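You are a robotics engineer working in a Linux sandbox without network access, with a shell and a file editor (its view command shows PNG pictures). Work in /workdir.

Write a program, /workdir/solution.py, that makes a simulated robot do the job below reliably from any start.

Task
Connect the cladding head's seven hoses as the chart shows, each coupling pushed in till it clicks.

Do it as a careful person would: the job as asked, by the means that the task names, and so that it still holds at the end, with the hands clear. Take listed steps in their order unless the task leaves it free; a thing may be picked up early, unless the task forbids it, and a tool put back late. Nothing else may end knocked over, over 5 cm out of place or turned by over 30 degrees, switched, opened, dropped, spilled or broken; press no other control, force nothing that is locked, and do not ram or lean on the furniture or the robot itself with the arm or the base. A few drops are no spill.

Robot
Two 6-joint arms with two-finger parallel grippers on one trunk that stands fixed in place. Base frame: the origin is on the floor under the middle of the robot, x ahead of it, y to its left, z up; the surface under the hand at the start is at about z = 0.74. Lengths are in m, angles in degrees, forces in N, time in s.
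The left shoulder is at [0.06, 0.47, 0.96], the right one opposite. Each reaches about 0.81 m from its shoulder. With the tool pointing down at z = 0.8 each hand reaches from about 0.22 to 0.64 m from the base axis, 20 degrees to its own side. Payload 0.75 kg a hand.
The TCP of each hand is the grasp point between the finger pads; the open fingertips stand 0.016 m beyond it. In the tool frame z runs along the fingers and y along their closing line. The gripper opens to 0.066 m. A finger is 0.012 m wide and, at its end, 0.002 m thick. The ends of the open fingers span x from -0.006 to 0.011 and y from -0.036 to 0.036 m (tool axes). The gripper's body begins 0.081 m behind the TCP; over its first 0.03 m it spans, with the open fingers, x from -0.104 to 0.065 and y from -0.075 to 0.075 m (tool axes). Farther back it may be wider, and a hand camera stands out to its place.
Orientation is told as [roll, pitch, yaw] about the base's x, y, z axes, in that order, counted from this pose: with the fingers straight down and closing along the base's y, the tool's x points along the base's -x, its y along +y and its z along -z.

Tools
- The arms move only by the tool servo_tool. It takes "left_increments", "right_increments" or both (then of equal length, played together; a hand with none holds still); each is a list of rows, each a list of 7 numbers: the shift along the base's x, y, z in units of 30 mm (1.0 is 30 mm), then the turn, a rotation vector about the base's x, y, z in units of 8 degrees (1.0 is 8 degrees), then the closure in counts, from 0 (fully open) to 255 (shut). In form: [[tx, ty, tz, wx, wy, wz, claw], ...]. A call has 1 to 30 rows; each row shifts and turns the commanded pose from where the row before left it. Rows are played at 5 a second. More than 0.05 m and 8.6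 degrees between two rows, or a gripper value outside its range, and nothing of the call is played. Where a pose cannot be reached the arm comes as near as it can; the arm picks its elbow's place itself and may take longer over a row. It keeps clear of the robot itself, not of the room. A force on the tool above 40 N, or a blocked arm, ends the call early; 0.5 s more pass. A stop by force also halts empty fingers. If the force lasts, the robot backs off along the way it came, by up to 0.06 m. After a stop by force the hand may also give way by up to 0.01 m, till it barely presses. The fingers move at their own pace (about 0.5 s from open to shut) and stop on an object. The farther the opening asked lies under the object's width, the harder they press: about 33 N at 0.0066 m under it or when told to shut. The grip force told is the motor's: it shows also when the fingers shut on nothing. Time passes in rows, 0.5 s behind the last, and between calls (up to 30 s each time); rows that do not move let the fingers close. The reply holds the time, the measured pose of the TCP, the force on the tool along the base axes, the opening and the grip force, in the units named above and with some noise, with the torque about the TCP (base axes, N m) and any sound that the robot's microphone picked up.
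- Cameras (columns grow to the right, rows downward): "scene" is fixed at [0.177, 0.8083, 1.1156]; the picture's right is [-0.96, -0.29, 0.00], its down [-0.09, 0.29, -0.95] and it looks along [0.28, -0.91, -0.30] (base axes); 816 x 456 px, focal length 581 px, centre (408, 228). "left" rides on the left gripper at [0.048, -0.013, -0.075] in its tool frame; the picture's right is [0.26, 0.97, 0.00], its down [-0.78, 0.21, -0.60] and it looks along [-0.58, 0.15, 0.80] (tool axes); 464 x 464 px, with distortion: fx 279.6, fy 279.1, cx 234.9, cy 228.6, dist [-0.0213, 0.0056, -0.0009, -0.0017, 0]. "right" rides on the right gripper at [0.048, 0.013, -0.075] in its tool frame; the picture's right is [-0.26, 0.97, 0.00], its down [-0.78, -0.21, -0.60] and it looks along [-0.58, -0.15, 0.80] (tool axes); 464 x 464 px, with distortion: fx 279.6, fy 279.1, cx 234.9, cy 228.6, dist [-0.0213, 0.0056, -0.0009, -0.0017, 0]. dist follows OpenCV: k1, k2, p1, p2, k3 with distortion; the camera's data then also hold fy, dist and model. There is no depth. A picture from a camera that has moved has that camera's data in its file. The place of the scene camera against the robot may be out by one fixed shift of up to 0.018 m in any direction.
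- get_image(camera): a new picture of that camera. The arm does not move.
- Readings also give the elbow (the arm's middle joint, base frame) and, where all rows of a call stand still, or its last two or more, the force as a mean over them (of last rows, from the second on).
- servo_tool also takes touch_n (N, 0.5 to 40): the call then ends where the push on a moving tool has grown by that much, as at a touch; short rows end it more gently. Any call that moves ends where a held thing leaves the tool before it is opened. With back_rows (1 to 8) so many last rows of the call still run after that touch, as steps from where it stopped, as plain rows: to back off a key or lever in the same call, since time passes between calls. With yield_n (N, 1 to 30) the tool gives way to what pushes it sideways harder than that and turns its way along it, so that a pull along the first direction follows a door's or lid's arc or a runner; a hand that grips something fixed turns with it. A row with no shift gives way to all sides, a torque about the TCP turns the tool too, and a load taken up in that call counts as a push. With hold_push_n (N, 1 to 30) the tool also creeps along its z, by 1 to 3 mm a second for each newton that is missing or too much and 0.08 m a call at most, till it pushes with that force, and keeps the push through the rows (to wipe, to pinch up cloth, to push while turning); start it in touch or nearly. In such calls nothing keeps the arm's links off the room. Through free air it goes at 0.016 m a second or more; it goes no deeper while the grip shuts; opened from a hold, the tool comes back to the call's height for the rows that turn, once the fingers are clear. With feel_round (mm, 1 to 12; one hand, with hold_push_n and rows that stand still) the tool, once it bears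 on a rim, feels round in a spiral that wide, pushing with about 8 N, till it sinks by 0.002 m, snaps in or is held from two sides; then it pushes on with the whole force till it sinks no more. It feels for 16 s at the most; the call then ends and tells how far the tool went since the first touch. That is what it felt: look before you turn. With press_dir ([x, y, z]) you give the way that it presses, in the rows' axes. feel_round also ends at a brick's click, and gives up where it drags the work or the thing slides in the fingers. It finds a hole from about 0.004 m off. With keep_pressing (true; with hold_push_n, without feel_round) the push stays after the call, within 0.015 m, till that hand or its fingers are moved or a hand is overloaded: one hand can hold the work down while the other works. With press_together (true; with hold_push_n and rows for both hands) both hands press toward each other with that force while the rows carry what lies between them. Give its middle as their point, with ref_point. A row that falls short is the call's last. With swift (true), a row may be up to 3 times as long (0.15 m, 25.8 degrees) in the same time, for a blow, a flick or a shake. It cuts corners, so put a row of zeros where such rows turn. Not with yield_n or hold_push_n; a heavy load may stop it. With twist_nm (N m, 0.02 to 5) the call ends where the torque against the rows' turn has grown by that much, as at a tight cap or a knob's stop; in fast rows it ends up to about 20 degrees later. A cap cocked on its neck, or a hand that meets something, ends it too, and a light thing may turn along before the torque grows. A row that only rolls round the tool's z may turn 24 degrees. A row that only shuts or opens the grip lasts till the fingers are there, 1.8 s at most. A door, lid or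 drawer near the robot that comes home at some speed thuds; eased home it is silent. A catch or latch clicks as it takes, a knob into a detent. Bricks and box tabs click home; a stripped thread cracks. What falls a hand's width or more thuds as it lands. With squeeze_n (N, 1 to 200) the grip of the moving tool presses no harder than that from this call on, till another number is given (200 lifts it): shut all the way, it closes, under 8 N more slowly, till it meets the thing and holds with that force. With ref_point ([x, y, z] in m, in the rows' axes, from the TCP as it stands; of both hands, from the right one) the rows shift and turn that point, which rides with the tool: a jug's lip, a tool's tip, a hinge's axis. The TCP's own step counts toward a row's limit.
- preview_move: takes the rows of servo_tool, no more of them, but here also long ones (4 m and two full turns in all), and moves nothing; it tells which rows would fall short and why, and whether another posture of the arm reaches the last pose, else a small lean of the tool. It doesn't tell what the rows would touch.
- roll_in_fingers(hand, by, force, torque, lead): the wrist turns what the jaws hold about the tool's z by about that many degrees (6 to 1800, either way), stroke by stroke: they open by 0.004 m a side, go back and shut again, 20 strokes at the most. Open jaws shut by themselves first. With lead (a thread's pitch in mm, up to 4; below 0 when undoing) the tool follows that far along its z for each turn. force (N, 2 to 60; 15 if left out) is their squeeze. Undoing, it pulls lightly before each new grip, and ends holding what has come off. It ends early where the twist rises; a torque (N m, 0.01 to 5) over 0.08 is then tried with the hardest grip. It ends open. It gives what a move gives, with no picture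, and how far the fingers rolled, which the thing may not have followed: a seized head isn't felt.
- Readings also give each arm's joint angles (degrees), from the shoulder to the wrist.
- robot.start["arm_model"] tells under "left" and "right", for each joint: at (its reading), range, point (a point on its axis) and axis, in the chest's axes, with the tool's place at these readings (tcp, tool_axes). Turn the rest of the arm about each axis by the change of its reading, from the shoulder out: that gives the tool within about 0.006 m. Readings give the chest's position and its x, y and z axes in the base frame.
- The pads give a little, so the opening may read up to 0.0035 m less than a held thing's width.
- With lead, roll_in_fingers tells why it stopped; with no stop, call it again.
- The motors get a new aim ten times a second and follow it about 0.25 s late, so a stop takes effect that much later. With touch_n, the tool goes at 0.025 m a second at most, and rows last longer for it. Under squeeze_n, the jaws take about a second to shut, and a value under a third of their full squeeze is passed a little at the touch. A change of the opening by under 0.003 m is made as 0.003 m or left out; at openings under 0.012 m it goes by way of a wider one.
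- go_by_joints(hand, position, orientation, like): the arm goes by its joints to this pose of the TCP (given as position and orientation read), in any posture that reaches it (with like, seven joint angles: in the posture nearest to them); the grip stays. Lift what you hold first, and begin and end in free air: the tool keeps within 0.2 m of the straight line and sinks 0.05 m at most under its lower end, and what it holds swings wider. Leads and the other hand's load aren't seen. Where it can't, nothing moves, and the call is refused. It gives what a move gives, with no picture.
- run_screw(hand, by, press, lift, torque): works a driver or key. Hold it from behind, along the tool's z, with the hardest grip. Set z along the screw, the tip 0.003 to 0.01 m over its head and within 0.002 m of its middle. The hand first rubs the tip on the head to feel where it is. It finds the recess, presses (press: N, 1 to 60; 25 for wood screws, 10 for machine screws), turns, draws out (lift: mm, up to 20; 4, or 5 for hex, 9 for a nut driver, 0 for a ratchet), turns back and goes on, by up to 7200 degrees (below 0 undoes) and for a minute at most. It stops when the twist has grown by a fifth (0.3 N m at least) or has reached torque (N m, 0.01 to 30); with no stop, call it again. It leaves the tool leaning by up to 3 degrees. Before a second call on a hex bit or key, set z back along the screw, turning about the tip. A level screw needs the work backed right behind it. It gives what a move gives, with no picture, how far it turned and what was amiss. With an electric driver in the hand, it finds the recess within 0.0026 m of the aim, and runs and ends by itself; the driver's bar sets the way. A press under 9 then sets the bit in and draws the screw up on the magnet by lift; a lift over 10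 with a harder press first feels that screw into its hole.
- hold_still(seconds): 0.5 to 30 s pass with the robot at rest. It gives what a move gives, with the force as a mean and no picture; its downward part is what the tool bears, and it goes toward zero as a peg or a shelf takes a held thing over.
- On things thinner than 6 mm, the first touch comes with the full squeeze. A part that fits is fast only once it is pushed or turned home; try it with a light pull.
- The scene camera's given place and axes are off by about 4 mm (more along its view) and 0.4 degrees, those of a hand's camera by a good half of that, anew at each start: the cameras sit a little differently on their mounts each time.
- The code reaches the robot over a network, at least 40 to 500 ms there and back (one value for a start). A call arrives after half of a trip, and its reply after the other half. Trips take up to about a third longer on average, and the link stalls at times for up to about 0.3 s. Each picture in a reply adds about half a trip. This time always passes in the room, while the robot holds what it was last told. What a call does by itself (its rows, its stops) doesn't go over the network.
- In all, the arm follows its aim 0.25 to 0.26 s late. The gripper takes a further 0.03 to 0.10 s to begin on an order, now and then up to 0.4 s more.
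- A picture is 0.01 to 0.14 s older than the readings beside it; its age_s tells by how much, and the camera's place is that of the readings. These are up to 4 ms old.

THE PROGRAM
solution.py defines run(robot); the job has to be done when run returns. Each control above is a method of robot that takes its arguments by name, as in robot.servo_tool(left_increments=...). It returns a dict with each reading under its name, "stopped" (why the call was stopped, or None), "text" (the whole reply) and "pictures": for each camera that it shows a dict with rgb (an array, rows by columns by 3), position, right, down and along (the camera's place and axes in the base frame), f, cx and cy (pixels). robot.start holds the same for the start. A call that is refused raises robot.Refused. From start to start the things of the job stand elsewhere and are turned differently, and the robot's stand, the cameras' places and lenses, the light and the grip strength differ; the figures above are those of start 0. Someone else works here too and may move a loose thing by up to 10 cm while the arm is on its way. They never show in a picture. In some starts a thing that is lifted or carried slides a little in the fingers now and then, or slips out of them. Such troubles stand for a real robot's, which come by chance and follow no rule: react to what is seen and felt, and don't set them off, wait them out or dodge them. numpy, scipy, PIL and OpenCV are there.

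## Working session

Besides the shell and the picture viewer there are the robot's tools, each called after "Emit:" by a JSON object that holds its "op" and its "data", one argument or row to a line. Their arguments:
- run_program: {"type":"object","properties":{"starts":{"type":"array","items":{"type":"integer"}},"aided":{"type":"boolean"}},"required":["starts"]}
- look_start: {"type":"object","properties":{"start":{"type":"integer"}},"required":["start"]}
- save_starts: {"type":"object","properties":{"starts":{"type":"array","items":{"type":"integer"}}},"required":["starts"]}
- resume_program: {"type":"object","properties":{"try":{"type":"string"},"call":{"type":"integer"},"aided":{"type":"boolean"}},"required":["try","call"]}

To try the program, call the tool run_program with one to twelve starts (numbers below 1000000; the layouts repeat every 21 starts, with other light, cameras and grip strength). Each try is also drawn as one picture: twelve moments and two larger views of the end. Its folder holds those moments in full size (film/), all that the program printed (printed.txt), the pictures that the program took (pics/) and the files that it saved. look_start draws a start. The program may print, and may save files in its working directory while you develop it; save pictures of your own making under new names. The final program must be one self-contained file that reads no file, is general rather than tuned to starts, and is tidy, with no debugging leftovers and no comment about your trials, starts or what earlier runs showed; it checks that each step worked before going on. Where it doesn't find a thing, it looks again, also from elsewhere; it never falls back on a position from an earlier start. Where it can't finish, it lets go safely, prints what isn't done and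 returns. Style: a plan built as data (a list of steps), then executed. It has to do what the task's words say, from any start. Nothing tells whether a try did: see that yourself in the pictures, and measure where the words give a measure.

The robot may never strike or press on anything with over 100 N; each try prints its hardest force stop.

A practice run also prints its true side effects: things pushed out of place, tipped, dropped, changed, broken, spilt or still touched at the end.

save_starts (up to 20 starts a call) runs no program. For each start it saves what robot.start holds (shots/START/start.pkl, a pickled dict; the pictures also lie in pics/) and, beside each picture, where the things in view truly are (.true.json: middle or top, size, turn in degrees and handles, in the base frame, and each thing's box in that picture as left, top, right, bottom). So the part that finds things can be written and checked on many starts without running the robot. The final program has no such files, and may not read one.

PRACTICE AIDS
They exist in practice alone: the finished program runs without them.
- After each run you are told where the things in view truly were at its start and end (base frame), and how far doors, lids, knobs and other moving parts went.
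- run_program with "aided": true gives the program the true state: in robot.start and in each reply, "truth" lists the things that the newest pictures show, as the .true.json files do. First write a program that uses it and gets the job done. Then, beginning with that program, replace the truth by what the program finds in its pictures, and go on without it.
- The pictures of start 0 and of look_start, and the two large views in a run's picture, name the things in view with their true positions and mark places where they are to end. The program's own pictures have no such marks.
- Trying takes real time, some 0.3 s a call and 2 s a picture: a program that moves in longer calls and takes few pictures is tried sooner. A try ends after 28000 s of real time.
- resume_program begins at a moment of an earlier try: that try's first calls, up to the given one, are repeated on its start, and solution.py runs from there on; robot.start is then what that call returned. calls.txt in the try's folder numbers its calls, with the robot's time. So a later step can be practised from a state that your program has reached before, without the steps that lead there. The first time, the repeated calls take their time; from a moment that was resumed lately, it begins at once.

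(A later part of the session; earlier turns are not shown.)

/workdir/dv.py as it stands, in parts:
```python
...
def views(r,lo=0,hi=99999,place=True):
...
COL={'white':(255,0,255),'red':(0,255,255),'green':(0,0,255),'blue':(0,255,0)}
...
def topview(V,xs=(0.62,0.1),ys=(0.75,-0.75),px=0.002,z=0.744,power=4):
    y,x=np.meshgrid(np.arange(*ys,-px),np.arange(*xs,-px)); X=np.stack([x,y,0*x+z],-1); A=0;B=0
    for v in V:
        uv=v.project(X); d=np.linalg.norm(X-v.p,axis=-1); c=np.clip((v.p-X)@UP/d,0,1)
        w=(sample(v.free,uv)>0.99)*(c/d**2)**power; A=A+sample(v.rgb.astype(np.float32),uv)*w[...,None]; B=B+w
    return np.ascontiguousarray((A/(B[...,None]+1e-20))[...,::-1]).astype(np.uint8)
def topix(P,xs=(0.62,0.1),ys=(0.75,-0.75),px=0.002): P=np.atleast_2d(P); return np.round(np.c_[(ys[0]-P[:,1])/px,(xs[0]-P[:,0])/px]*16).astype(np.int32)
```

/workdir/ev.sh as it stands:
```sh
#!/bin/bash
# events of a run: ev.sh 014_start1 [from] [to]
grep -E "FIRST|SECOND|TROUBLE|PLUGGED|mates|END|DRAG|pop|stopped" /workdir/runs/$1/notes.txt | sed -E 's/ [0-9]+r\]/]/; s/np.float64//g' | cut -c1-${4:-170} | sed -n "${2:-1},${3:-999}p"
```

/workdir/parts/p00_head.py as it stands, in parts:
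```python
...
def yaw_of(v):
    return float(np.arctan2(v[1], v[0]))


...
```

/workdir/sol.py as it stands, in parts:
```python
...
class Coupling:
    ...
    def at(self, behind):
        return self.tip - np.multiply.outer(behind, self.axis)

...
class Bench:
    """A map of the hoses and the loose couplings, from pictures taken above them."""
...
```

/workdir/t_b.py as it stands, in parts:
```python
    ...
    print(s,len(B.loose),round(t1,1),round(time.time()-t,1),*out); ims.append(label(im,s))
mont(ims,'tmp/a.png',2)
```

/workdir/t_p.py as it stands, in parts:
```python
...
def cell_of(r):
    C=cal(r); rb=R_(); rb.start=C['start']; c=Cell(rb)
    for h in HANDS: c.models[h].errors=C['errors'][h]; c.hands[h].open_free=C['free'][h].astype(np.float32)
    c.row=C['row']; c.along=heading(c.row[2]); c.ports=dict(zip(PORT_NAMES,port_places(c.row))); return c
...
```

```bash
cd /workdir && cat parts/p70_skills.py parts/p90_run.py dev.py devhook.py dv.py t_p.py build.py
```

```text
    # ------------------------------------------------------------ taking up and putting down

    def fingers_clear(self, p, R, opening):
        """Whether the fingers keep off the blocks and the plugged couplings."""
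        points = finger_points(p, R, opening, np.arange(0, 0.07, 0.007))
        ahead = (points - self.ports["1"]) @ self.along
        if ((ahead > -0.003) & (points[:, 2] < BLOCK_TOP_Z + 0.004)).any():
            return False
        for port, colour in self.plugged.items():
            body = (self.seated(port, colour).at(np.arange(0.015, 0.055, 0.005)) - p) @ R
            height = 0.016 - body[:, 2]
            if ((height > -0.009) & (np.abs(body[:, 0] - 0.0034) < 0.014 + 0.15 * height)
                    & (np.abs(body[:, 1]) < opening / 2 + 0.01 + 0.43 * height)).any():
                return False
        return True

    def grasp_pose(self, hand, coupling, grasp):
        """The cost and the tool's pose for a grasp; the cost is infinite where the hand can't get at it."""
        held, opening, options = coupling.at(grasp.hold), grasp.left + grasp.right, []
        for pitch, roll in itertools.product((15, 21, 9, 27), (0, 10, -10)):
            R = hand_axes(yaw_of(coupling.axis), np.radians(pitch) + np.arcsin(coupling.axis[2]), np.radians(roll))
            z = max(TABLE_Z + 0.0012, held[2] - 0.0062) - finger_points(0, R, opening)[:, 2].min()
            p = held + R[:, 2] * (z - held[2]) / R[2, 2] + R[:, 1] * (grasp.left - grasp.right) / 2
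            if self.fingers_clear(p, R, opening):
                options.append((grasp.cost + abs(pitch - 16) / 10 + abs(roll) / 8, p, R))
        return hand.easiest(options)

    def take_up(self, hand, coupling, grasp):
        """Takes a loose coupling by its body and tells how it lies in the fingers."""
        _, p, R = self.grasp_pose(self.call(hand), coupling, grasp)
        hand.opening = OPEN
        aside = np.sign(R[1, 1] * hand.side) * R[:, 1]
        hand.travel([hand.easiest((i, p - 0.085 * R[:, 2] + shift * aside, R)
                                  for i, shift in enumerate((0.045, -0.045, 0.0)))[1:]])
        views = [hand.look()]
        near = [found for found in spot_couplings(views[0])
                if found.colour == coupling.colour and found.gap(coupling) < 0.012]
        coupling = fit_coupling(views, min(near, key=coupling.gap) if near else coupling, lying)
        if coupling.score < 0.3:
            raise Trouble("the coupling is no longer where it lay")
        _, p, R = self.grasp_pose(hand, coupling, grasp)
        if p is None:
            raise Trouble("the fingers can't get at the coupling")
        hand.travel([(p - 0.04 * R[:, 2], R)])
        views.append(hand.look())
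        coupling = fit_coupling(views, coupling, lambda tip, axis: 0.3 * lying(tip, axis))
        if coupling.score < 0.3:
            raise Trouble("the coupling is no longer where it lay")
        grasp = find_grasp(coupling, lambda points: sum(
            sample(shares(views[1])[colour], views[1].project(points)) for colour in COLOURS))
        _, p, R = self.grasp_pose(hand, coupling, grasp)
        note("take", hand.name, coupling.colour, coupling.tip, round(np.degrees(yaw_of(coupling.axis))), "slope", round(coupling.axis[2], 2), "score", round(coupling.score, 2), grasp)
        if p is None:
            raise Trouble("the fingers can't get at the coupling")
        hand.opening = grasp.left + grasp.right
        for above in (0.022, 0.013, 0.005, 0.0):
            hand.step(p - above * R[:, 2], R, rows=2)
        note("   down", ((hand.p - p) * 1000).round(1), hand.force)
        hand.grip(SHUT)
        if not BODY_WIDTHS[0] < hand.width < BODY_WIDTHS[1]:
            raise Trouble("the fingers missed the coupling's body")
        view = hand.look()
        p, R = view.tool
        axis = unit(coupling.axis - R[:, 1] * (coupling.axis @ R[:, 1]))
        between = Coupling(coupling.colour, coupling.tip - R[:, 1] * ((coupling.tip - p) @ R[:, 1]), axis)
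        held = fit_coupling([view], between, lambda tip, axis: np.array(
            [(tip - 0.028 * axis - between.at(0.028))[2] / 0.0004, (axis - between.axis)[2] / 0.012])).in_tool(p, R)
        note("   held", hand.width, (held.tip * 1000).round(1), held.axis.round(3), round(held.score, 2))
        if held.score < 0.25:
            raise Trouble("the coupling can't be made out in the fingers")
        hand.rise()
        self.check_hold(hand)
        return held

    @staticmethod
    def check_hold(hand):
        if hand.width < BODY_WIDTHS[0]:
            raise Trouble("the coupling slipped out of the fingers")

    @staticmethod
    def carrying(hand, held, tip, rise=0, yaw=0.0):
        """The cost and pose of carrying a coupling at a place, turned as little from yaw as the reach allows."""
        options = [(inward / 15 + roll / 15 + more / 10,
                    *held_pose(held, np.array(tip), yaw - hand.side * np.radians(inward), np.radians(rise + more),
                               -hand.side * np.radians(roll)))
                   for inward, roll, more in itertools.product((0, 20, 40), (0, 15, 30), (0, 15, 30))]
        return hand.easiest(sorted(options, key=lambda option: option[0]))

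    def laying(self, hand, held, y, side):
        """The costs and poses that lay a hanging hose down with its free end to one side of y."""
        return [self.carrying(hand, held, [x, y + side * aside, z], rise) for x, aside, z, rise in
                ((0.395, 0.16, 1.175, 25), (0.395, 0.16, 1.09, 20), (0.385, 0.08, 0.995, 10), (0.405, 0.02, 0.89, 0))]

    def hang_and_lay(self, hand, held, y, side):
        """Lifts a whole hose off the bench by one end, and lays its other end down to one side of y."""
        x0, y0, _ = held.in_base(hand.p, hand.R).tip
        inward = hand.side * max(hand.side * y0, 0.06)
        way = [self.carrying(hand, held, [(x0 + 0.4) / 2, (y0 + inward) / 2, 0.97], 10),
               self.carrying(hand, held, [0.4, inward, 1.175], 25)]
        down = self.laying(hand, held, y, side)
        hand.travel([pose[1:] for pose in way + down[:1]], speed=0.18)
        self.check_hold(hand)
        hand.travel([pose[1:] for pose in down[1:]], speed=0.15)
        self.check_hold(hand)

    def carry(self, hand, held, y):
        """Carries the end of a hose whose other end is plugged over to y."""
        now = held.in_base(hand.p, hand.R)
        way = [self.carrying(hand, held, [(now.tip[0] + 0.4) / 2, now.tip[1], 0.88], yaw=yaw_of(now.axis) * 0.7),
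               self.carrying(hand, held, [0.42, (now.tip[1] + 3 * y) / 4, 0.88])]
        hand.travel([pose[1:] for pose in way if np.isfinite(pose[0])], speed=0.15)
        self.check_hold(hand)

    def put_down(self, hand, held, tip, yaw):
        """Lays a held coupling on the bench and lets it go."""
        _, p, R = self.setting_down(hand, held, tip, yaw)
        hand.travel([(p if p is None else p + 0.04 * UP, R), (p, R)], speed=0.1)
        hand.grip(0.026)
        hand.rise(0.08)

    @staticmethod
    def setting_down(hand, held, tip, yaw):
        return hand.easiest((roll / 15, *held_pose(held, tip + 0.008 * UP, yaw, 0.0, -hand.side * np.radians(roll)))
                            for roll in (0, 10, 20, 28))

    def passing_place(self, giver, bench):
        """A clear place where one hand can put a coupling down for the other: its tip and heading."""
        taker, options = self.other(giver), []
        ring = np.array([radius * heading(yaw) for radius in (0.008, 0.02, 0.032) for yaw in np.arange(12) * np.pi / 6])
        yaw = taker.side * np.radians(35)
        for x, y in itertools.product(np.arange(0.36, 0.45, 0.02), np.arange(0.03, 0.13, 0.015)):
            coupling = Coupling("white", np.array([x, taker.side * y, LYING_Z]), heading(yaw))
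            cost = self.setting_down(giver, USUAL_HOLD, coupling.tip, yaw)[0]
            options.append((0.5 * cost + 12 * bench.clutter(coupling.at(0.028) + ring).mean() + abs(y - 0.09) / 0.04,
                            coupling.tip))
        return min(options, key=lambda option: option[0])[1], yaw

    def let_go(self, hand):
        """Puts down whatever a hand holds, and takes the hand up."""
        if hand.opening == SHUT and hand.width > HOSE_WIDTHS[0] and hand.p[2] > TABLE_Z + 0.035:
            y = hand.side * max(hand.side * hand.p[1], 0.05)
            with contextlib.suppress(Trouble):
                hand.step(hand.p - 0.02 * self.along + 0.015 * UP, hand.R, rows=2)
                self.put_down(hand, USUAL_HOLD, np.array([0.42, y, LYING_Z]), 0.0)
        if hand.opening == SHUT:
            hand.grip(0.024)
        if hand.p[2] < 0.83:
            with contextlib.suppress(Trouble):
                hand.rise()

    # ------------------------------------------------------------ plugging

    def plugging(self, hand, held, port):
        """The cost of plugging a held coupling into a port, and the tool's axes for it."""
        tip = self.ports[port] + 0.009 * self.along
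        return hand.easiest((roll / 12, *held_pose(held, tip, self.row[2], 0.0, -hand.side * np.radians(roll)))
                            for roll in (0, 7, 14, 20, 25, 30))[::2]

    def line_up(self, hand, held, port):
        """Brings a held coupling in front of a port. Gives it as it now lies in the fingers, and the
        tool's pose at which its tip enters."""
        now, mouth = held, self.ports[port]
        for gap in (0.028, 0.013, 0.013):
            R = self.plugging(hand, now, port)[1]
            if R is None:
                raise Trouble("the port is out of reach with this hold")
            p = mouth - gap * self.along - R @ now.tip
            if np.linalg.norm(p - hand.p) > 0.04:
                hand.travel([(p - 0.035 * self.along + 0.035 * UP, R), (p - 0.008 * self.along + 0.004 * UP, R)], speed=0.12)
            hand.step(p - 0.004 * self.along, R, rows=2)
            hand.step(p, R)
            self.check_hold(hand)
            view = hand.look()
            last, now = now, track(view, held)
            pixel = find_hole(view, self.ports[port], self.row[2], 0.004)
            if pixel is not None:
                ray = view.rays(pixel)[0]
                mouth = view.p + ray * ((self.ports[port] - view.p) @ ray)
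            note("   line", port, gap, "moved", ((now.tip - held.tip) * 1000).round(1), round(np.degrees(np.arcsin(now.axis[2]) - np.arcsin(held.axis[2])), 1), "score", round(now.score, 2), "hole", pixel is not None and ((mouth - self.ports[port]) * 1000).round(1))
            if now.score < 0.2 or not 0.0 < now.axis[2] < 0.6 or not 0.012 < -now.tip[0] < 0.042:
                raise Trouble("the coupling has shifted too far in the fingers")
            if gap < 0.02 and now.gap(last) < 0.002:
                break
        R = turn(np.cross(R @ now.axis, self.along)) @ R
        return now, mouth - R @ now.tip, R

    def depth(self, hand, p):
        return (hand.p - p) @ self.along

    def press_on(self, hand, p, R, further, harder):
        """Goes on along the line through p, pressing harder."""
        hand.step(p + (self.depth(hand, p) + further) * self.along, R, harder * self.along, rows=1 + int(harder / 5))

    def start_in(self, hand, held, port):
        """Puts a held coupling's nipple well into a port, so that it stays there by itself."""
        for by_feel in (False, False, True, False, True):
            now, p, R = self.line_up(hand, held, port)
            for gap in (0.008, 0.004, 0.0015):
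                hand.step(p - gap * self.along, R)
            self.check_hold(hand)
            lead, idle = hand.lead(), hand.force @ self.along
            note("   front", ((hand.p - p) * 1000).round(1), hand.force)
            if by_feel:
                hand.feel_round(self.along)
            else:
                self.press_on(hand, p, R, 0.0035, 0.0)
                for _ in range(7):
                    self.press_on(hand, p, R, 0.002, 1.5)
                    note("      in", ((hand.p - p) * 1000).round(1), hand.force)
                    load, depth = idle - hand.force @ self.along, self.depth(hand, p)
                    if hand.stopped or depth > 0.0085 or load > (12 if depth > 0.0035 else 7):
                        break
            view = hand.look()
            now = track(view, held)
            depth = (now.in_base(*view.tool).tip - self.ports[port]) @ self.along
            hand.ease(lead)
            note("   entered?", round(depth * 1000, 1), "score", round(now.score, 2), "feel", by_feel, "eased", hand.force)
            self.check_hold(hand)
            if depth > 0.0045:
                return now.in_base(*view.tool)
            if depth < 0.003:
                held = track(view, held, (self.ports[port] + 0.0005 * self.along, self.along))
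            for _ in range(4):
                if self.depth(hand, p) > -0.01:
                    self.press_on(hand, p, R, -0.007, 0.0)
        raise Trouble("the nipple did not go into the port")

    def in_port(self, view, port, colour):
        """How deep a picture shows a coupling in a port, or None."""
        mouth = self.ports[port]

        def prior(tip, axis):
            off = tip - mouth
            return np.r_[(off - self.along * (off @ self.along)) / 0.0007, (axis - self.along) / 0.04]
        found = max((fit_coupling([view], Coupling(colour, mouth + depth * self.along, self.along), prior)
                     for depth in (0.004, 0.0085, HOME_DEPTH)), key=lambda found: found.score)
        note("      in port", port, round((found.tip - mouth) @ self.along * 1000, 1), round(found.score, 2))
        return (found.tip - mouth) @ self.along if found.score > 0.2 else None

    def push_home(self, hand, coupling, port):
        """Takes a started coupling by the hose behind its ferrule, and pushes it in till it clicks."""
        R, depth = hand.R, (coupling.tip - self.ports[port]) @ self.along
        for _ in range(4):
            hand.grip(0.021)
            pads = self.ports[port] + (depth - 0.0555) * self.along
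            p = pads - R @ [0.0034, 0.0, 0.0095]
            hand.step(p, R, rows=2)
            hand.settle(p, R, tries=2)
            hand.grip(SHUT)
            note("   regrip", ((hand.p - p) * 1000).round(1), hand.width, hand.force)
            if HOSE_WIDTHS[0] < hand.width < HOSE_WIDTHS[1]:
                lead, idle, p = hand.lead(), hand.force @ self.along, hand.p
                for _ in range(14):
                    load = -hand.force @ self.along
                    if hand.stopped or hand.width < HOSE_WIDTHS[0] or load > 34 or self.depth(hand, p) > 0.022:
                        break
                    self.press_on(hand, p, R, 0.0005, 6.0 if load < 14 else 3.5)
                    note("      push", ((hand.p - p) * 1000).round(1), hand.force, hand.heard)
                    if "snap" in hand.heard:
                        break
                hand.ease(lead)
                note("   eased", ((hand.p - p) * 1000).round(1), hand.force)
            hand.grip(0.021)
            depth = self.in_port(hand.look(), port, coupling.colour)
            if "snap" in hand.heard or depth is None:
                break
        hand.rise()
        if "snap" not in hand.heard:
            raise Trouble("the coupling did not click")

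    def plug(self, hand, held, port):
        hand.heard = ""
        self.push_home(hand, self.start_in(hand, held, port), port)
        self.plugged[port] = held.colour
        note("PLUGGED", port)

    # ------------------------------------------------------------ the steps of the plan

    def plug_costs(self, port):
        return {hand: self.plugging(hand, USUAL_HOLD, port)[0] for hand in self.hands.values()}

    def fetch_costs(self, coupling, grasp):
        """For each hand: what it costs to get a coupling into it, and the hand that has to take it up."""
        direct = {hand: self.grasp_pose(hand, coupling, grasp)[0] for hand in self.hands.values()}
        return {hand: min((direct[hand], hand), (direct[self.other(hand)] + PASSING_COST, self.other(hand)),
                          key=lambda option: option[0]) for hand in direct}

    def first_end_options(self, ports):
        """The ways to begin a hose: cost, port, hand, the side of its free end, and whether it curls that way."""
        options = []
        for (port, last), side in itertools.product((ports, ports[::-1]), (1, -1)):
            y = self.ports[port][1]
            for hand, cost in self.plug_costs(port).items():
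                if np.isfinite(cost):
                    cost += 0.5 * max(pose[0] for pose in self.laying(hand, USUAL_HOLD, y, side))
                    cost += 3 * (side * (self.ports[last][1] - y) < 0) + 20 * (abs(y + side * 0.2) > 0.54)
                if np.isfinite(cost):
                    landed = Coupling("white", np.array([0.34, y + side * 0.18, LYING_Z]), heading(side * np.pi / 2))
                    fetch = self.fetch_costs(landed, Grasp(0.03, 0.015, 0.015, 0.0))
                    cost += min(fetch[taker][0] + more for taker, more in self.plug_costs(last).items())
                    options.append((cost, port, hand, side))
        return options

    def plug_first_end(self, colour, ports, closely):
        """Plugs one end of a loose hose into one of two ports; tells whether that is done."""
        bench, options, beginnings = self.survey(closely), [], self.first_end_options(ports)
        for coupling in bench.of_colour(colour):
            grasp, curl = find_grasp(coupling, bench.clutter), bench.curl(coupling)
            fetch = self.fetch_costs(coupling, grasp)
            for cost, port, hand, side in beginnings:
                options.append((cost + fetch[hand][0] + 2.5 * (curl != side), coupling, grasp, curl, fetch[hand][1], port, hand, side))
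        if not options or np.isinf(min(option[0] for option in options)):
            raise Trouble(f"no loose {colour} coupling can be taken up")
        cost, coupling, grasp, curl, giver, port, hand, side = min(options, key=lambda option: option[0])
        note("FIRST", colour, port, hand.name, "side", side, "curl", curl, "giver", giver.name, "cost", round(cost, 1), "at", coupling.tip, "of", len(bench.of_colour(colour)))
        held = self.take_up(giver, coupling, grasp)
        if giver is not hand:
            tip, yaw = self.passing_place(giver, bench)
            self.hang_and_lay(giver, held, tip[1] + giver.side * 0.03, giver.side)
            self.put_down(giver, held, tip, yaw)
            return False
        self.hang_and_lay(hand, held, self.ports[port][1], side)
        self.plug(hand, held, port)
        return True

    def plug_second_end(self, colour, ports, closely):
        """Plugs the free end of a begun hose into the other port; tells whether that is done."""
        first, port = sorted(ports, key=lambda port: port not in self.plugged)
        bench = self.survey(closely)
        mates = bench.mates(self.seated(first, colour))
        note("mates", [(c.tip.round(3).tolist(), round(v, 1), round(bench.way(c, self.seated(first, colour))[0], 1)) for c, v in sorted(mates.items(), key=lambda m: m[1])[:2]], len(mates))
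        if not mates:
            raise Trouble(f"the free end of the {colour} hose is not to be seen")
        coupling = min(mates, key=mates.get)
        grasp = find_grasp(coupling, bench.clutter)
        fetch = self.fetch_costs(coupling, grasp)
        cost, hand = min(((fetch[hand][0] + cost, hand) for hand, cost in self.plug_costs(port).items()), key=lambda option: option[0])
        giver = fetch[hand][1]
        note("SECOND", colour, port, hand.name, "giver", giver.name, "cost", round(cost, 1), "at", coupling.tip, round(np.degrees(yaw_of(coupling.axis))), "dy", round(coupling.at(0.02)[1] - self.ports[first][1], 3))
        if np.isinf(cost):
            raise Trouble(f"the free end of the {colour} hose can't be taken up")
        held = self.take_up(giver, coupling, grasp)
        if giver is not hand:
            tip, yaw = self.passing_place(giver, bench)
            self.carry(giver, held, tip[1])
            self.put_down(giver, held, tip, yaw)
            return False
        self.carry(hand, held, self.ports[port][1])
        self.plug(hand, held, port)
        return True

    def connect(self, colour, *ports):
        """Connects two ports by a hose of a colour."""
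        troubles = 0
        for _ in range(10):
            done = sum(port in self.plugged for port in ports)
            if done == 2:
                return
            try:
                (self.plug_first_end, self.plug_second_end)[done](colour, ports, troubles > 1)
            except Trouble as trouble:
                troubles += 1
                note("TROUBLE", trouble)
                for hand in self.hands.values():
                    self.let_go(hand)
        if not all(port in self.plugged for port in ports):
            raise Trouble(f"the {colour} hose from {ports[0]} to {ports[1]} is not connected")


PASSING_COST = 8.0


def run(robot):
    cell = Cell(robot)
    cell.gauge_arms()
    white = sorted(zip("1234", cell.letters), key=lambda ports: PORT_NAMES.index(ports[0]) - PORT_NAMES.index(ports[1]))
    links = [("green", "ARGON", "GAS"), *(("white", *ports) for ports in white), ("blue", "COLD", "IN"), ("red", "WARM", "OUT")]
    for link in links:
        try:
            cell.connect(*link)
        except Trouble as trouble:
            print(trouble)
    cell.survey()
    for hand in cell.hands.values():
        cell.rest(hand)
exec(open('/workdir/devhook.py').read())
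_run = run
def run(robot):
    _run(Spy(robot)); note('END')
# ---- development logging (not part of the final program)
import pickle, time, os
np.set_printoptions(precision=4, suppress=True, linewidth=200)
T0 = time.time(); CALLS = [0]; TRUTH = [None]; CLOCK = [0]
def note(*a):
    with open('notes.txt', 'a') as f: print(f'[{CALLS[0]} {CLOCK[0]:.0f}s {time.time()-T0:.0f}r]', *a, file=f)
class Spy:
    def __init__(s, robot): s.robot = robot; s.start = robot.start; s.Refused = robot.Refused
    def __getattr__(s, name):
        def call(**kw):
            r = getattr(s.robot, name)(**kw); CALLS[0] += 1
            if 'clock' in r: CLOCK[0] = r['clock']
            with open('log.pkl', 'ab') as f: pickle.dump((CALLS[0], name, kw, {k: x for k, x in r.items() if k not in ('pictures', 'truth')}), f)
            if r.get('truth'): TRUTH[0] = r['truth']
            extra = [l for l in r['text'].split('\n') if not l.startswith(('left', 'right', 'chest', 'clock', 'taken', 'stops so far'))]
            if extra or r.get('stopped'): note('   >>', r.get('stopped'), extra)
            return r
        return call
_look = Hand.look
def look(self, *a, **k):
    v = _look(self, *a, **k); os.makedirs('v', exist_ok=True); v.n = CALLS[0]
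    d = {k: x for k, x in v.__dict__.items() if k not in ('grey', 'free', 'rgb', 'paints', 'shares')}
    d.update(png=cv2.imencode('.png', v.rgb[..., ::-1])[1], truth=TRUTH[0], width=self.width, opening=self.opening)
    pickle.dump(d, open(f'v/{CALLS[0]:04d}.pkl', 'wb')); return v
Hand.look = look
def keep(cell):
    pickle.dump(dict(errors={h: m.errors for h, m in cell.models.items()}, row=cell.row, letters=cell.letters,
                     free={h: k.open_free.astype(np.uint8) for h, k in cell.hands.items()}, start={k: v for k, v in cell.hands['left'].robot.start.items()}), open('cal.pkl', 'wb'))
from sol import *
import pickle,glob
from mont import mont
np.set_printoptions(precision=4,suppress=True,linewidth=180)
def rundir(r): return sorted(glob.glob(f'/workdir/runs/{r}*'))[0] if not r.startswith('/') else r
def cal(r): return pickle.load(open(rundir(r)+'/cal.pkl','rb'))
def views(r,lo=0,hi=99999,place=True):
    C=cal(r); M={h:ArmModel(C['start'],h) for h in HANDS}; out=[]
    for h in HANDS: M[h].errors=C['errors'][h]
    for f in sorted(glob.glob(rundir(r)+'/v/*.pkl')):
        if not lo<=int(f[-8:-4])<=hi: continue
        d=pickle.load(open(f,'rb')); v=View.__new__(View); v.__dict__.update(d); v.paints=v.shares=None
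        v.rgb=np.ascontiguousarray(cv2.imdecode(d['png'],1)[...,::-1]); v.grey=cv2.cvtColor(v.rgb,cv2.COLOR_RGB2GRAY).astype(np.float32)
        v.free=C['free'][v.hand].astype(np.float32) if d['opening']==OPEN else np.ones(v.grey.shape,np.float32)
        if place: M[v.hand].place(v)
        out.append(v)
    return out
def bgr(v): 
    im=np.ascontiguousarray(v.rgb[...,::-1]).copy(); return im
def label(im,t): cv2.putText(im,str(t),(3,14),0,0.5,(0,255,255),1); return im
def log(r):
    out=[]
    with open(rundir(r)+'/log.pkl','rb') as f:
        while True:
            try: out.append(pickle.load(f))
            except EOFError: return out
COL={'white':(255,0,255),'red':(0,255,255),'green':(0,0,255),'blue':(0,255,0)}
def draw(im,v,c,scale=1,org=(0,0),col=None,r=1):
    for p in v.project(outline(c.tip,c.axis,v.p)[0]): cv2.circle(im,tuple(np.round(((p-org+0.5)*scale-0.5)*16).astype(int).tolist()),r*16,col or COL[c.colour],-1,cv2.LINE_AA,4)
    return im
def crop(v,c,half=0.04,size=240):
    uv=v.project(c.at(0.022)); h=int(half*280/np.linalg.norm(c.tip-v.p)); o=np.round(uv-h).astype(int)
    big=cv2.copyMakeBorder(bgr(v),300,300,300,300,0); im=cv2.resize(big[o[1]+300:o[1]+300+2*h,o[0]+300:o[0]+300+2*h],(size,size),interpolation=cv2.INTER_CUBIC)
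    return draw(im,v,c,size/(2*h),o)
def topview(V,xs=(0.62,0.1),ys=(0.75,-0.75),px=0.002,z=0.744,power=4):
    y,x=np.meshgrid(np.arange(*ys,-px),np.arange(*xs,-px)); X=np.stack([x,y,0*x+z],-1); A=0;B=0
    for v in V:
        uv=v.project(X); d=np.linalg.norm(X-v.p,axis=-1); c=np.clip((v.p-X)@UP/d,0,1)
        w=(sample(v.free,uv)>0.99)*(c/d**2)**power; A=A+sample(v.rgb.astype(np.float32),uv)*w[...,None]; B=B+w
    return np.ascontiguousarray((A/(B[...,None]+1e-20))[...,::-1]).astype(np.uint8)
def topix(P,xs=(0.62,0.1),ys=(0.75,-0.75),px=0.002): P=np.atleast_2d(P); return np.round(np.c_[(ys[0]-P[:,1])/px,(xs[0]-P[:,0])/px]*16).astype(np.int32)
from dv import *
import time,sol
sol.NOTES=True
class R_: pass
def cell_of(r):
    C=cal(r); rb=R_(); rb.start=C['start']; c=Cell(rb)
    for h in HANDS: c.models[h].errors=C['errors'][h]; c.hands[h].open_free=C['free'][h].astype(np.float32)
    c.row=C['row']; c.along=heading(c.row[2]); c.ports=dict(zip(PORT_NAMES,port_places(c.row))); return c
if __name__=='__main__':
  for s in (0,3):
    r=f'013_start{s}'; c=cell_of(r); B=Bench(views(r,31)); print(s,c.row,len(B.loose))
    for ports in (('ARGON','GAS'),('2','D'),('1','B'),('4','C'),('3','A'),('COLD','IN')):
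        t=time.time(); print(ports,[(round(a,1),b,h.name[0],sd) for a,b,h,sd in c.first_end_options(ports)],round(time.time()-t,1))
    for k in B.loose:
        g=find_grasp(k,B.clutter); print(k.colour,k.tip.round(3),B.curl(k),round(g.cost,1),g.hold,[(round(a,1),h.name[0]) for a,h in c.fetch_costs(k,g).values()],end=' | ')
    t=time.time(); print([c.passing_place(h,B) for h in c.hands.values()],time.time()-t)
import glob,textwrap,sys,re
def source(extra='',strip=False):
    s=''.join(open(f).read() for f in sorted(glob.glob('/workdir/parts/p*.py')))
    s=s.replace('@@INK@@','\n'.join(textwrap.wrap(open('/workdir/parts/ink.b64').read(),100)))
    if strip: s=''.join(l for l in s.splitlines(True) if not re.match(r'\s*(note|keep)\(',l))
    return s.rstrip()+'\n'+extra
if __name__=='__main__':
    open('/workdir/sol.py','w').write(source('\n\ndef note(*a): NOTES and print(*a)\nNOTES = False\n'))
    if len(sys.argv)>1: open('/workdir/solution.py','w').write(source(strip=True) if sys.argv[1]=='final' else source('\n\n'+open(sys.argv[1]).read()))
```

```bash
cd /workdir && ./ev.sh 014_start2 1 999 190
```

```text
[41 50s] FIRST green GAS left side -1 curl -1 giver left cost 8.0 at [0.4696 0.1962 0.7464] of 2
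[80 94s]    >> stopped in row 1 (left hand): the arm was blocked; the commanded pose is now the measured one ['stopped in row 1 (left hand): the arm was blocked; the commanded pose is now th
[93 105s]    >> stopped in row 1 (left hand): the arm was blocked; the commanded pose is now the measured one ['stopped in row 1 (left hand): the arm was blocked; the commanded pose is now t
[105 116s]    >> stopped in row 1 (left hand): the arm was blocked (hand on something outside); the commanded pose is now the measured one ['heard: snap', 'stopped in row 1 (left hand): the 
[109 119s] PLUGGED GAS
[120 129s] mates [([0.256, -0.084, 0.747], (6.4), (6.4))] 1
[120 129s] SECOND green ARGON right giver right cost 1.8 at [ 0.256  -0.0843  0.747 ] -118 dy -0.051
[176 197s]    >> stopped in row 5 (right hand): it sank and bears again, or is held from two sides; the commanded pose is now the measured one ['the right tool went since the first touch: [0
[191 211s] PLUGGED ARGON
[202 221s] FIRST white 2 left side -1 curl -1 giver left cost 0.6 at [0.5269 0.1119 0.7468] of 8
[247 268s] PLUGGED 2
[258 278s] mates [([0.423, 0.358, 0.747], (43.4), (15.7)), ([0.327, 0.172, 0.747], (53.5), (2.5))] 7
[258 278s] SECOND white D left giver left cost 1.1 at [0.4228 0.358  0.7473] 22 dy -0.029
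[318 334s] PLUGGED D
[329 344s] FIRST white B left side 1 curl 1 giver left cost 0.2 at [0.3205 0.1634 0.7466] of 6
[347 372s] TROUBLE the coupling has shifted too far in the fingers
[362 388s] FIRST white B left side 1 curl 1 giver left cost 0.2 at [0.4641 0.4453 0.7465] of 6
[426 450s] PLUGGED B
[437 461s] mates [([0.441, 0.159, 0.747], (43.7), (23.3)), ([0.293, 0.394, 0.747], (50.7), (3.8))] 5
[437 461s] SECOND white 1 left giver left cost 3.4 at [0.4406 0.159  0.7473] -19 dy -0.009
[500 520s] PLUGGED 1
[511 531s] FIRST white 4 left side -1 curl -1 giver left cost 0.2 at [0.3603 0.365  0.747 ] of 4
[529 558s] TROUBLE the coupling has shifted too far in the fingers
[544 575s] FIRST white 4 left side -1 curl -1 giver left cost 1.4 at [0.4372 0.2768 0.7475] of 4
[547 582s] TROUBLE the coupling is no longer where it lay
[572 603s] FIRST white 4 left side -1 curl -1 giver left cost 1.1 at [0.43   0.2653 0.7475] of 5
[575 611s] TROUBLE the coupling is no longer where it lay
[600 631s] FIRST white 4 left side -1 curl -1 giver left cost 1.1 at [0.43   0.2652 0.7475] of 5
[603 639s] TROUBLE the coupling is no longer where it lay
[628 659s] FIRST white 4 left side -1 curl -1 giver left cost 1.1 at [0.4303 0.265  0.7474] of 5
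[631 667s] TROUBLE the coupling is no longer where it lay
[656 687s] FIRST white 4 left side -1 curl -1 giver left cost 1.5 at [0.43   0.2653 0.7475] of 5
[659 695s] TROUBLE the coupling is no longer where it lay
[684 715s] FIRST white 4 left side -1 curl -1 giver left cost 1.4 at [0.4304 0.2654 0.7476] of 5
[687 723s] TROUBLE the coupling is no longer where it lay
[712 744s] FIRST white 4 left side -1 curl -1 giver left cost 1.0 at [0.4306 0.2648 0.7472] of 5
[715 752s] TROUBLE the coupling is no longer where it lay
[740 772s] FIRST white 4 left side -1 curl -1 giver left cost 1.5 at [0.4303 0.2646 0.7473] of 5
[743 780s] TROUBLE the coupling is no longer where it lay
[768 801s] FIRST white 4 left side -1 curl -1 giver left cost 1.1 at [0.4299 0.2646 0.7474] of 5
[771 809s] TROUBLE the coupling is no longer where it lay
[782 820s] FIRST white 3 left side -1 curl -1 giver left cost 1.3 at [0.437  0.2763 0.7475] of 5
[785 827s] TROUBLE the coupling is no longer where it lay
[796 839s] FIRST white 3 left side -1 curl -1 giver left cost 1.4 at [0.4373 0.2768 0.7475] of 4
[799 846s] TROUBLE the coupling is no longer where it lay
[824 867s] FIRST white 3 left side -1 curl -1 giver left cost 1.4 at [0.4306 0.265  0.7475] of 5
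[827 875s] TROUBLE the coupling is no longer where it lay
[852 896s] FIRST white 3 left side -1 curl -1 giver left cost 1.6 at [0.43   0.2649 0.7475] of 5
[855 904s] TROUBLE the coupling is no longer where it lay
[880 924s] FIRST white 3 left side -1 curl -1 giver left cost 1.6 at [0.4302 0.2646 0.7475] of 5
[883 932s] TROUBLE the coupling is no longer where it lay
[908 952s] FIRST white 3 left side -1 curl -1 giver left cost 1.5 at [0.4307 0.2648 0.7472] of 5
[911 961s] TROUBLE the coupling is no longer where it lay
[936 981s] FIRST white 3 left side -1 curl -1 giver left cost 1.5 at [0.4303 0.2654 0.7475] of 5
[939 989s] TROUBLE the coupling is no longer where it lay
[964 1010s] FIRST white 3 left side -1 curl -1 giver left cost 1.4 at [0.4301 0.2654 0.7475] of 5
[967 1018s] TROUBLE the coupling is no longer where it lay
[992 1038s] FIRST white 3 left side -1 curl -1 giver left cost 1.1 at [0.4299 0.2651 0.7475] of 5
[995 1046s] TROUBLE the coupling is no longer where it lay
[1020 1066s] FIRST white 3 left side -1 curl -1 giver left cost 1.5 at [0.4301 0.2649 0.7476] of 5
[1023 1074s] TROUBLE the coupling is no longer where it lay
[1034 1084s] FIRST blue COLD right side 1 curl 1 giver right cost 6.2 at [ 0.4557 -0.0192  0.7467] of 2
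[1076 1127s]    >> stopped in row 1 (right hand): the arm was blocked; the commanded pose is now the measured one ['heard: snap', 'stopped in row 1 (right hand): the arm was blocked; the com
[1080 1131s] PLUGGED COLD
[1091 1140s] mates [([0.247, 0.093, 0.747], (3.0), (3.0))] 1
[1091 1140s] SECOND blue IN left giver left cost 2.8 at [0.2465 0.0925 0.7465] 115 dy 0.182
[1136 1186s] PLUGGED IN
[1147 1197s] FIRST red OUT right side -1 curl -1 giver right cost 5.7 at [ 0.5426 -0.2194  0.7467] of 2
[1186 1239s]    >> stopped in row 1 (right hand): the arm was blocked; the commanded pose is now the measured one ['stopped in row 1 (right hand): the arm was blocked; the commanded pose is 
[1199 1250s]    >> stopped in row 1 (right hand): the arm was blocked; the commanded pose is now the measured one ['stopped in row 1 (right hand): the arm was blocked; the commanded pose is 
[1210 1259s]    >> stopped in row 1 (right hand): the arm was blocked (hand on something outside); the commanded pose is now the measured one ['stopped in row 1 (right hand): the arm was blo
[1222 1270s]    >> stopped in row 1 (right hand): the arm was blocked (hand on something outside); the commanded pose is now the measured one ['stopped in row 1 (right hand): the arm was blo
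[1226 1274s] TROUBLE the coupling did not click
[1237 1284s] FIRST red WARM right side 1 curl 1 giver right cost 5.4 at [ 0.2994 -0.1872  0.7466] of 1
[1276 1330s] TROUBLE the coupling did not click
[1301 1351s] FIRST red WARM right side 1 curl 1 giver right cost 11.4 at [ 0.5491 -0.1556  0.7472] of 1
[1306 1360s] TROUBLE the fingers can't get at the coupling
[1332 1381s] FIRST red OUT right side -1 curl -1 giver right cost 9.1 at [ 0.4149 -0.1072  0.7469] of 2
[1335 1392s] TROUBLE the coupling is no longer where it lay
[1360 1414s] FIRST red WARM right side 1 curl 1 giver right cost 11.8 at [ 0.5492 -0.1554  0.7474] of 1
[1365 1423s] TROUBLE the fingers can't get at the coupling
[1391 1444s] FIRST red OUT right side -1 curl -1 giver right cost 9.1 at [ 0.4151 -0.1081  0.7471] of 3
[1394 1454s] TROUBLE the coupling is no longer where it lay
[1419 1476s] FIRST red WARM right side 1 curl 1 giver right cost 12.1 at [ 0.5503 -0.1557  0.7469] of 1
[1424 1485s] TROUBLE the fingers can't get at the coupling
[1450 1506s] FIRST red OUT right side -1 curl -1 giver right cost 9.1 at [ 0.4143 -0.1073  0.7471] of 2
[1453 1516s] TROUBLE the coupling is no longer where it lay
[1478 1538s] FIRST red WARM right side 1 curl 1 giver right cost 9.5 at [ 0.4036 -0.1039  0.7472] of 3
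[1481 1546s] TROUBLE the coupling is no longer where it lay
[1506 1566s] FIRST red OUT right side -1 curl -1 giver right cost 9.0 at [ 0.4164 -0.1082  0.747 ] of 2
[1509 1576s] TROUBLE the coupling is no longer where it lay
[1521 1593s] END
```

```bash
cd /workdir && grep SURVEY runs/014_start2/notes.txt | head -12; cat > t_m.py <<'EOF'
from t_p import *
def show(r,lo,hi,plugged=(),px=0.0012,ys=(0.65,-0.45),xs=(0.60,0.14),paths=True):
    c=cell_of(r); V=views(r,lo,hi); B=Bench(V)
    im=topview(V,xs,ys,px,power=6); k=dict(xs=xs,ys=ys,px=px)
    for i,q in enumerate(B.loose):
        a,b=topix(np.array([q.tip,q.at(0.045)]),**k); cv2.line(im,tuple(a.tolist()),tuple(b.tolist()),COL[q.colour],1,cv2.LINE_AA,4)
        cv2.putText(im,f'{i}:{q.score:.2f}',tuple((a//16+[4,-4]).tolist()),0,0.4,(0,255,255),1)
    return c,V,B,im,k
if __name__=='__main__':
    import sys
    r,lo,hi=sys.argv[1],int(sys.argv[2]),int(sys.argv[3])
    c,V,B,im,k=show(r,lo,hi)
    for i,q in enumerate(B.loose): print(i,q.colour,q.tip.round(3),round(np.degrees(yaw_of(q.axis))),round(q.score,2))
    cv2.imwrite('tmp/a.png',im)
EOF
python3 build.py; python3 t_m.py 014_start2 248 258; cp tmp/a.png tmp/a1.png; python3 t_m.py 014_start2 427 437 >/dev/null; python3 -c "
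import cv2,numpy as np
cv2.imwrite('/workdir/tmp/a.png',np.vstack([cv2.imread('/workdir/tmp/a1.png'),cv2.imread('/workdir/tmp/a.png')]))"
```

```text
[41 50s 51r] SURVEY [32, 34, 36, 37, 39, 41]
[120 129s 178r] SURVEY [111, 113, 115, 116, 118, 120]
[202 221s 305r] SURVEY [193, 195, 197, 198, 200, 202]
[258 278s 374r] SURVEY [249, 251, 253, 254, 256, 258]
[329 344s 455r] SURVEY [320, 322, 324, 325, 327, 329]
[362 388s 506r] SURVEY [353, 355, 357, 358, 360, 362]
[437 461s 596r] SURVEY [428, 430, 432, 433, 435, 437]
[511 531s 684r] SURVEY [502, 504, 506, 507, 509, 511]
[544 575s 727r] SURVEY [535, 537, 539, 540, 542, 544]
[572 603s 746r] SURVEY [549, 551, 553, 555, 557, 559, 562, 564, 566, 568, 570, 572]
[600 631s 767r] SURVEY [577, 579, 581, 583, 585, 587, 590, 592, 594, 596, 598, 600]
[628 659s 789r] SURVEY [605, 607, 609, 611, 613, 615, 618, 620, 622, 624, 626, 628]
0 white [0.327 0.172 0.747] -91 1.0
1 white [0.423 0.358 0.747] 22 1.0
2 white [0.433 0.318 0.747] -9 1.0
3 blue [ 0.455 -0.019  0.747] 22 0.9
4 white [0.438 0.493 0.747] 29 0.88
5 white [0.464 0.445 0.747] 29 0.88
6 red [ 0.57  -0.266  0.747] 29 0.85
7 blue [0.45  0.01  0.747] 11 0.85
8 white [ 0.495 -0.075  0.747] 32 0.82
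9 white [ 0.528 -0.118  0.747] 33 0.76
10 red [ 0.543 -0.219  0.747] 30 0.71
```

View /workdir/tmp/a.png

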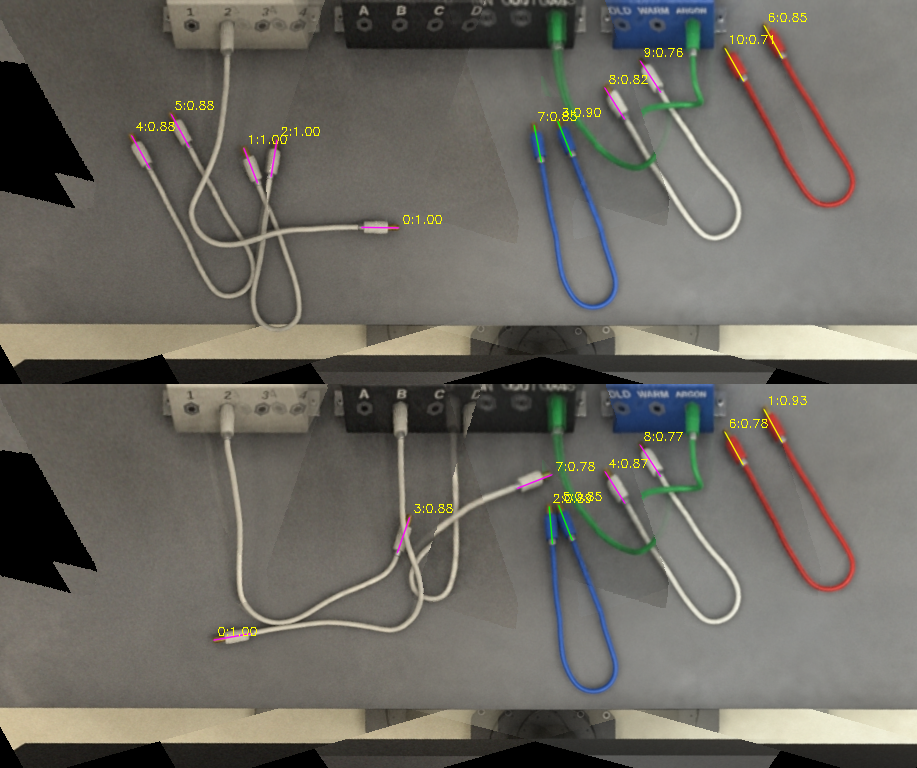

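```bash
cd /workdir && awk -F'[][ ]' '$2>=1150 && $2<=1276' runs/014_start2/notes.txt | sed -E 's/ [0-9]+s [0-9]+r\]/]/; s/np.float64//g' | cut -c1-130 | grep -v SURVEY
```

```text
[1151] take right red [ 0.5419 -0.2196  0.7461] 30 slope -0.02 score 0.87 Grasp(hold=0.03, left=(0.015), right=(0.015), cost=(0.0)
[1155]    down [ 0.7 -1.6 -2. ] [-3.2 -0.7  0.5]
[1157]    held 0.0125 [-29.    0.9  18.5] [-0.967  0.01   0.254] 0.54
[1164]    line OUT 0.028 moved [-0.3 -0.  -0.6] -1.3 score 0.57 hole [-0.4 -0.7 -0.9]
[1167]    line OUT 0.013 moved [-0.3 -0.  -0.4] -1.1 score 0.53 hole [-0.3 -0.3 -0.5]
[1170]    front [-1.7 -0.2 -0.1] [-3.6 -3.1  0.4]
[1172]       in [ 3.1  0.2 -0.2] [-5.1 -4.4  0.4]
[1173]       in [4.4 0.4 0.2] [-8.  -4.4  2.4]
[1174]       in [ 6.8  0.7 -0.1] [-9.4 -4.5  2.2]
[1175]       in [ 8.9  0.8 -0.3] [-14.   -5.7   2.9]
[1177]    entered? 8.4 score 0.35 feel False eased [-6.5 -6.5  2.5]
[1182]    regrip [ 1.1 -0.1  2.7] 0.0049 [-4.1 -3.2 -0.1]
[1183]       push [1.3 0.2 0.8] [-9.9 -5.3  0.1] 
[1184]       push [2.7 1.  0.6] [-16.9  -4.7   1.4] 
[1185]       push [3.7 1.6 0.6] [-20.3  -5.4   0.3] 
[1186]    >> stopped in row 1 (right hand): the arm was blocked; the commanded pose is now the measured one ['stopped in row 1 (ri
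[1186]       push [1.5 2.6 0. ] [-4.9 -5.2  2.2] 
[1187]    eased [1.2 2.1 0.5] [-4.8 -5.9  2.3]
[1189]       in port OUT 7.8 0.55
[1194]    regrip [2.  0.8 4.2] 0.0049 [-1.7 -1.3  0. ]
[1195]       push [ 0.4 -1.5  0.1] [-8.3 -2.3  0.4] 
[1196]       push [ 2.   0.  -0.3] [-14.3  -5.7  -0.2] 
[1197]       push [ 3.6  0.7 -0.6] [-21.1  -6.5   0.7] 
[1198]       push [ 4.5  1.1 -0. ] [-21.2  -3.6  -3.1] 
[1199]    >> stopped in row 1 (right hand): the arm was blocked; the commanded pose is now the measured one ['stopped in row 1 (ri
[1199]       push [ 1.3  1.7 -0.9] [-4.6 -5.4  2.1] 
[1200]    eased [ 1.1  1.4 -1.4] [-2.7 -3.3  0.9]
[1202]       in port OUT 8.1 0.54
[1206]    regrip [-0.  -0.2 -0.6] 0.0042 [ 4.7  4.  -0.5]
[1207]       push [1.5 0.4 1.9] [-6.3 -0.9 -2.1] 
[1208]       push [2.6 0.6 2.7] [-13.5  -2.1  -0.6] 
[1209]       push [7.5 0.1 1.9] [-19.4  -3.7   0.3] 
[1210]    >> stopped in row 1 (right hand): the arm was blocked (hand on something outside); the commanded pose is now the measure
[1210]       push [ 3.9  4.6 -0.8] [-3.8 -3.7  3. ] 
[1211]    eased [ 3.1  3.2 -1.3] [ 1.4  0.1 -0.4]
[1213]       in port OUT 9.4 0.52
[1218]    regrip [ 2.9 -0.3  4.3] 0.0048 [-4.1 -5.4  0.4]
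[1219]       push [ 1.6 -0.4  0.4] [-6.  -2.5 -0.2] 
[1220]       push [ 3.4 -0.5  0.8] [-14.   -2.9  -0.1] 
[1221]       push [ 4.8  0.7 -0.4] [-23.6  -6.6   1.2] 
[1222]    >> stopped in row 1 (right hand): the arm was blocked (hand on something outside); the commanded pose is now the measure
[1222]       push [ 2.2  1.9 -1.6] [-5.5 -5.7  5.1] 
[1223]    eased [ 1.7  1.4 -2. ] [-4.7 -6.5  5.7]
[1225]       in port OUT 10.2 0.53
[1226] TROUBLE the coupling did not click
[1237] FIRST red WARM right side 1 curl 1 giver right cost 5.4 at [ 0.2994 -0.1872  0.7466] of 1
[1242] take right red [ 0.2999 -0.1872  0.7463] -101 slope 0.0 score 0.9 Grasp(hold=0.03, left=(0.015), right=(0.015), cost=(0.0))
[1246]    down [-0.2 -0.7  0.3] [-0.3  0.9  1.5]
[1248]    held 0.0126 [-27.7   0.5  20.2] [-0.966 -0.001  0.258] 0.67
[1255]    line WARM 0.028 moved [ 7.8 -0.  -1. ] 1.0 score 0.24 hole [-0.1  0.2 -0.3]
[1258]    line WARM 0.013 moved [ 8.9 -0.   1. ] 4.7 score 0.29 hole False
[1261]    front [-1.6  1.1  1.5] [-3.2 -2.   2.7]
[1263]       in [ 3.6 -1.6  0. ] [-2.5 -1.4  2.5]
[1264]       in [ 5.8 -0.4 -0.1] [-9.1 -4.1  4. ]
[1265]       in [ 6.1  0.9 -1. ] [-13.1  -6.2   5.8]
[1266]       in [ 6.4  1.3 -1.7] [-11.5  -2.7   5.6]
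[1267]       in [ 6.2  2.4 -0.5] [-16.8  -4.3   0. ]
[1269]    entered? 6.2 score 0.24 feel False eased [-4.7 -1.8  3.6]
[1273]    regrip [0.6 1.6 2.1] 0.0 [ 2.   0.8 -1.7]
[1275]       in port WARM 12.1 0.14
[1276] TROUBLE the coupling did not click
```

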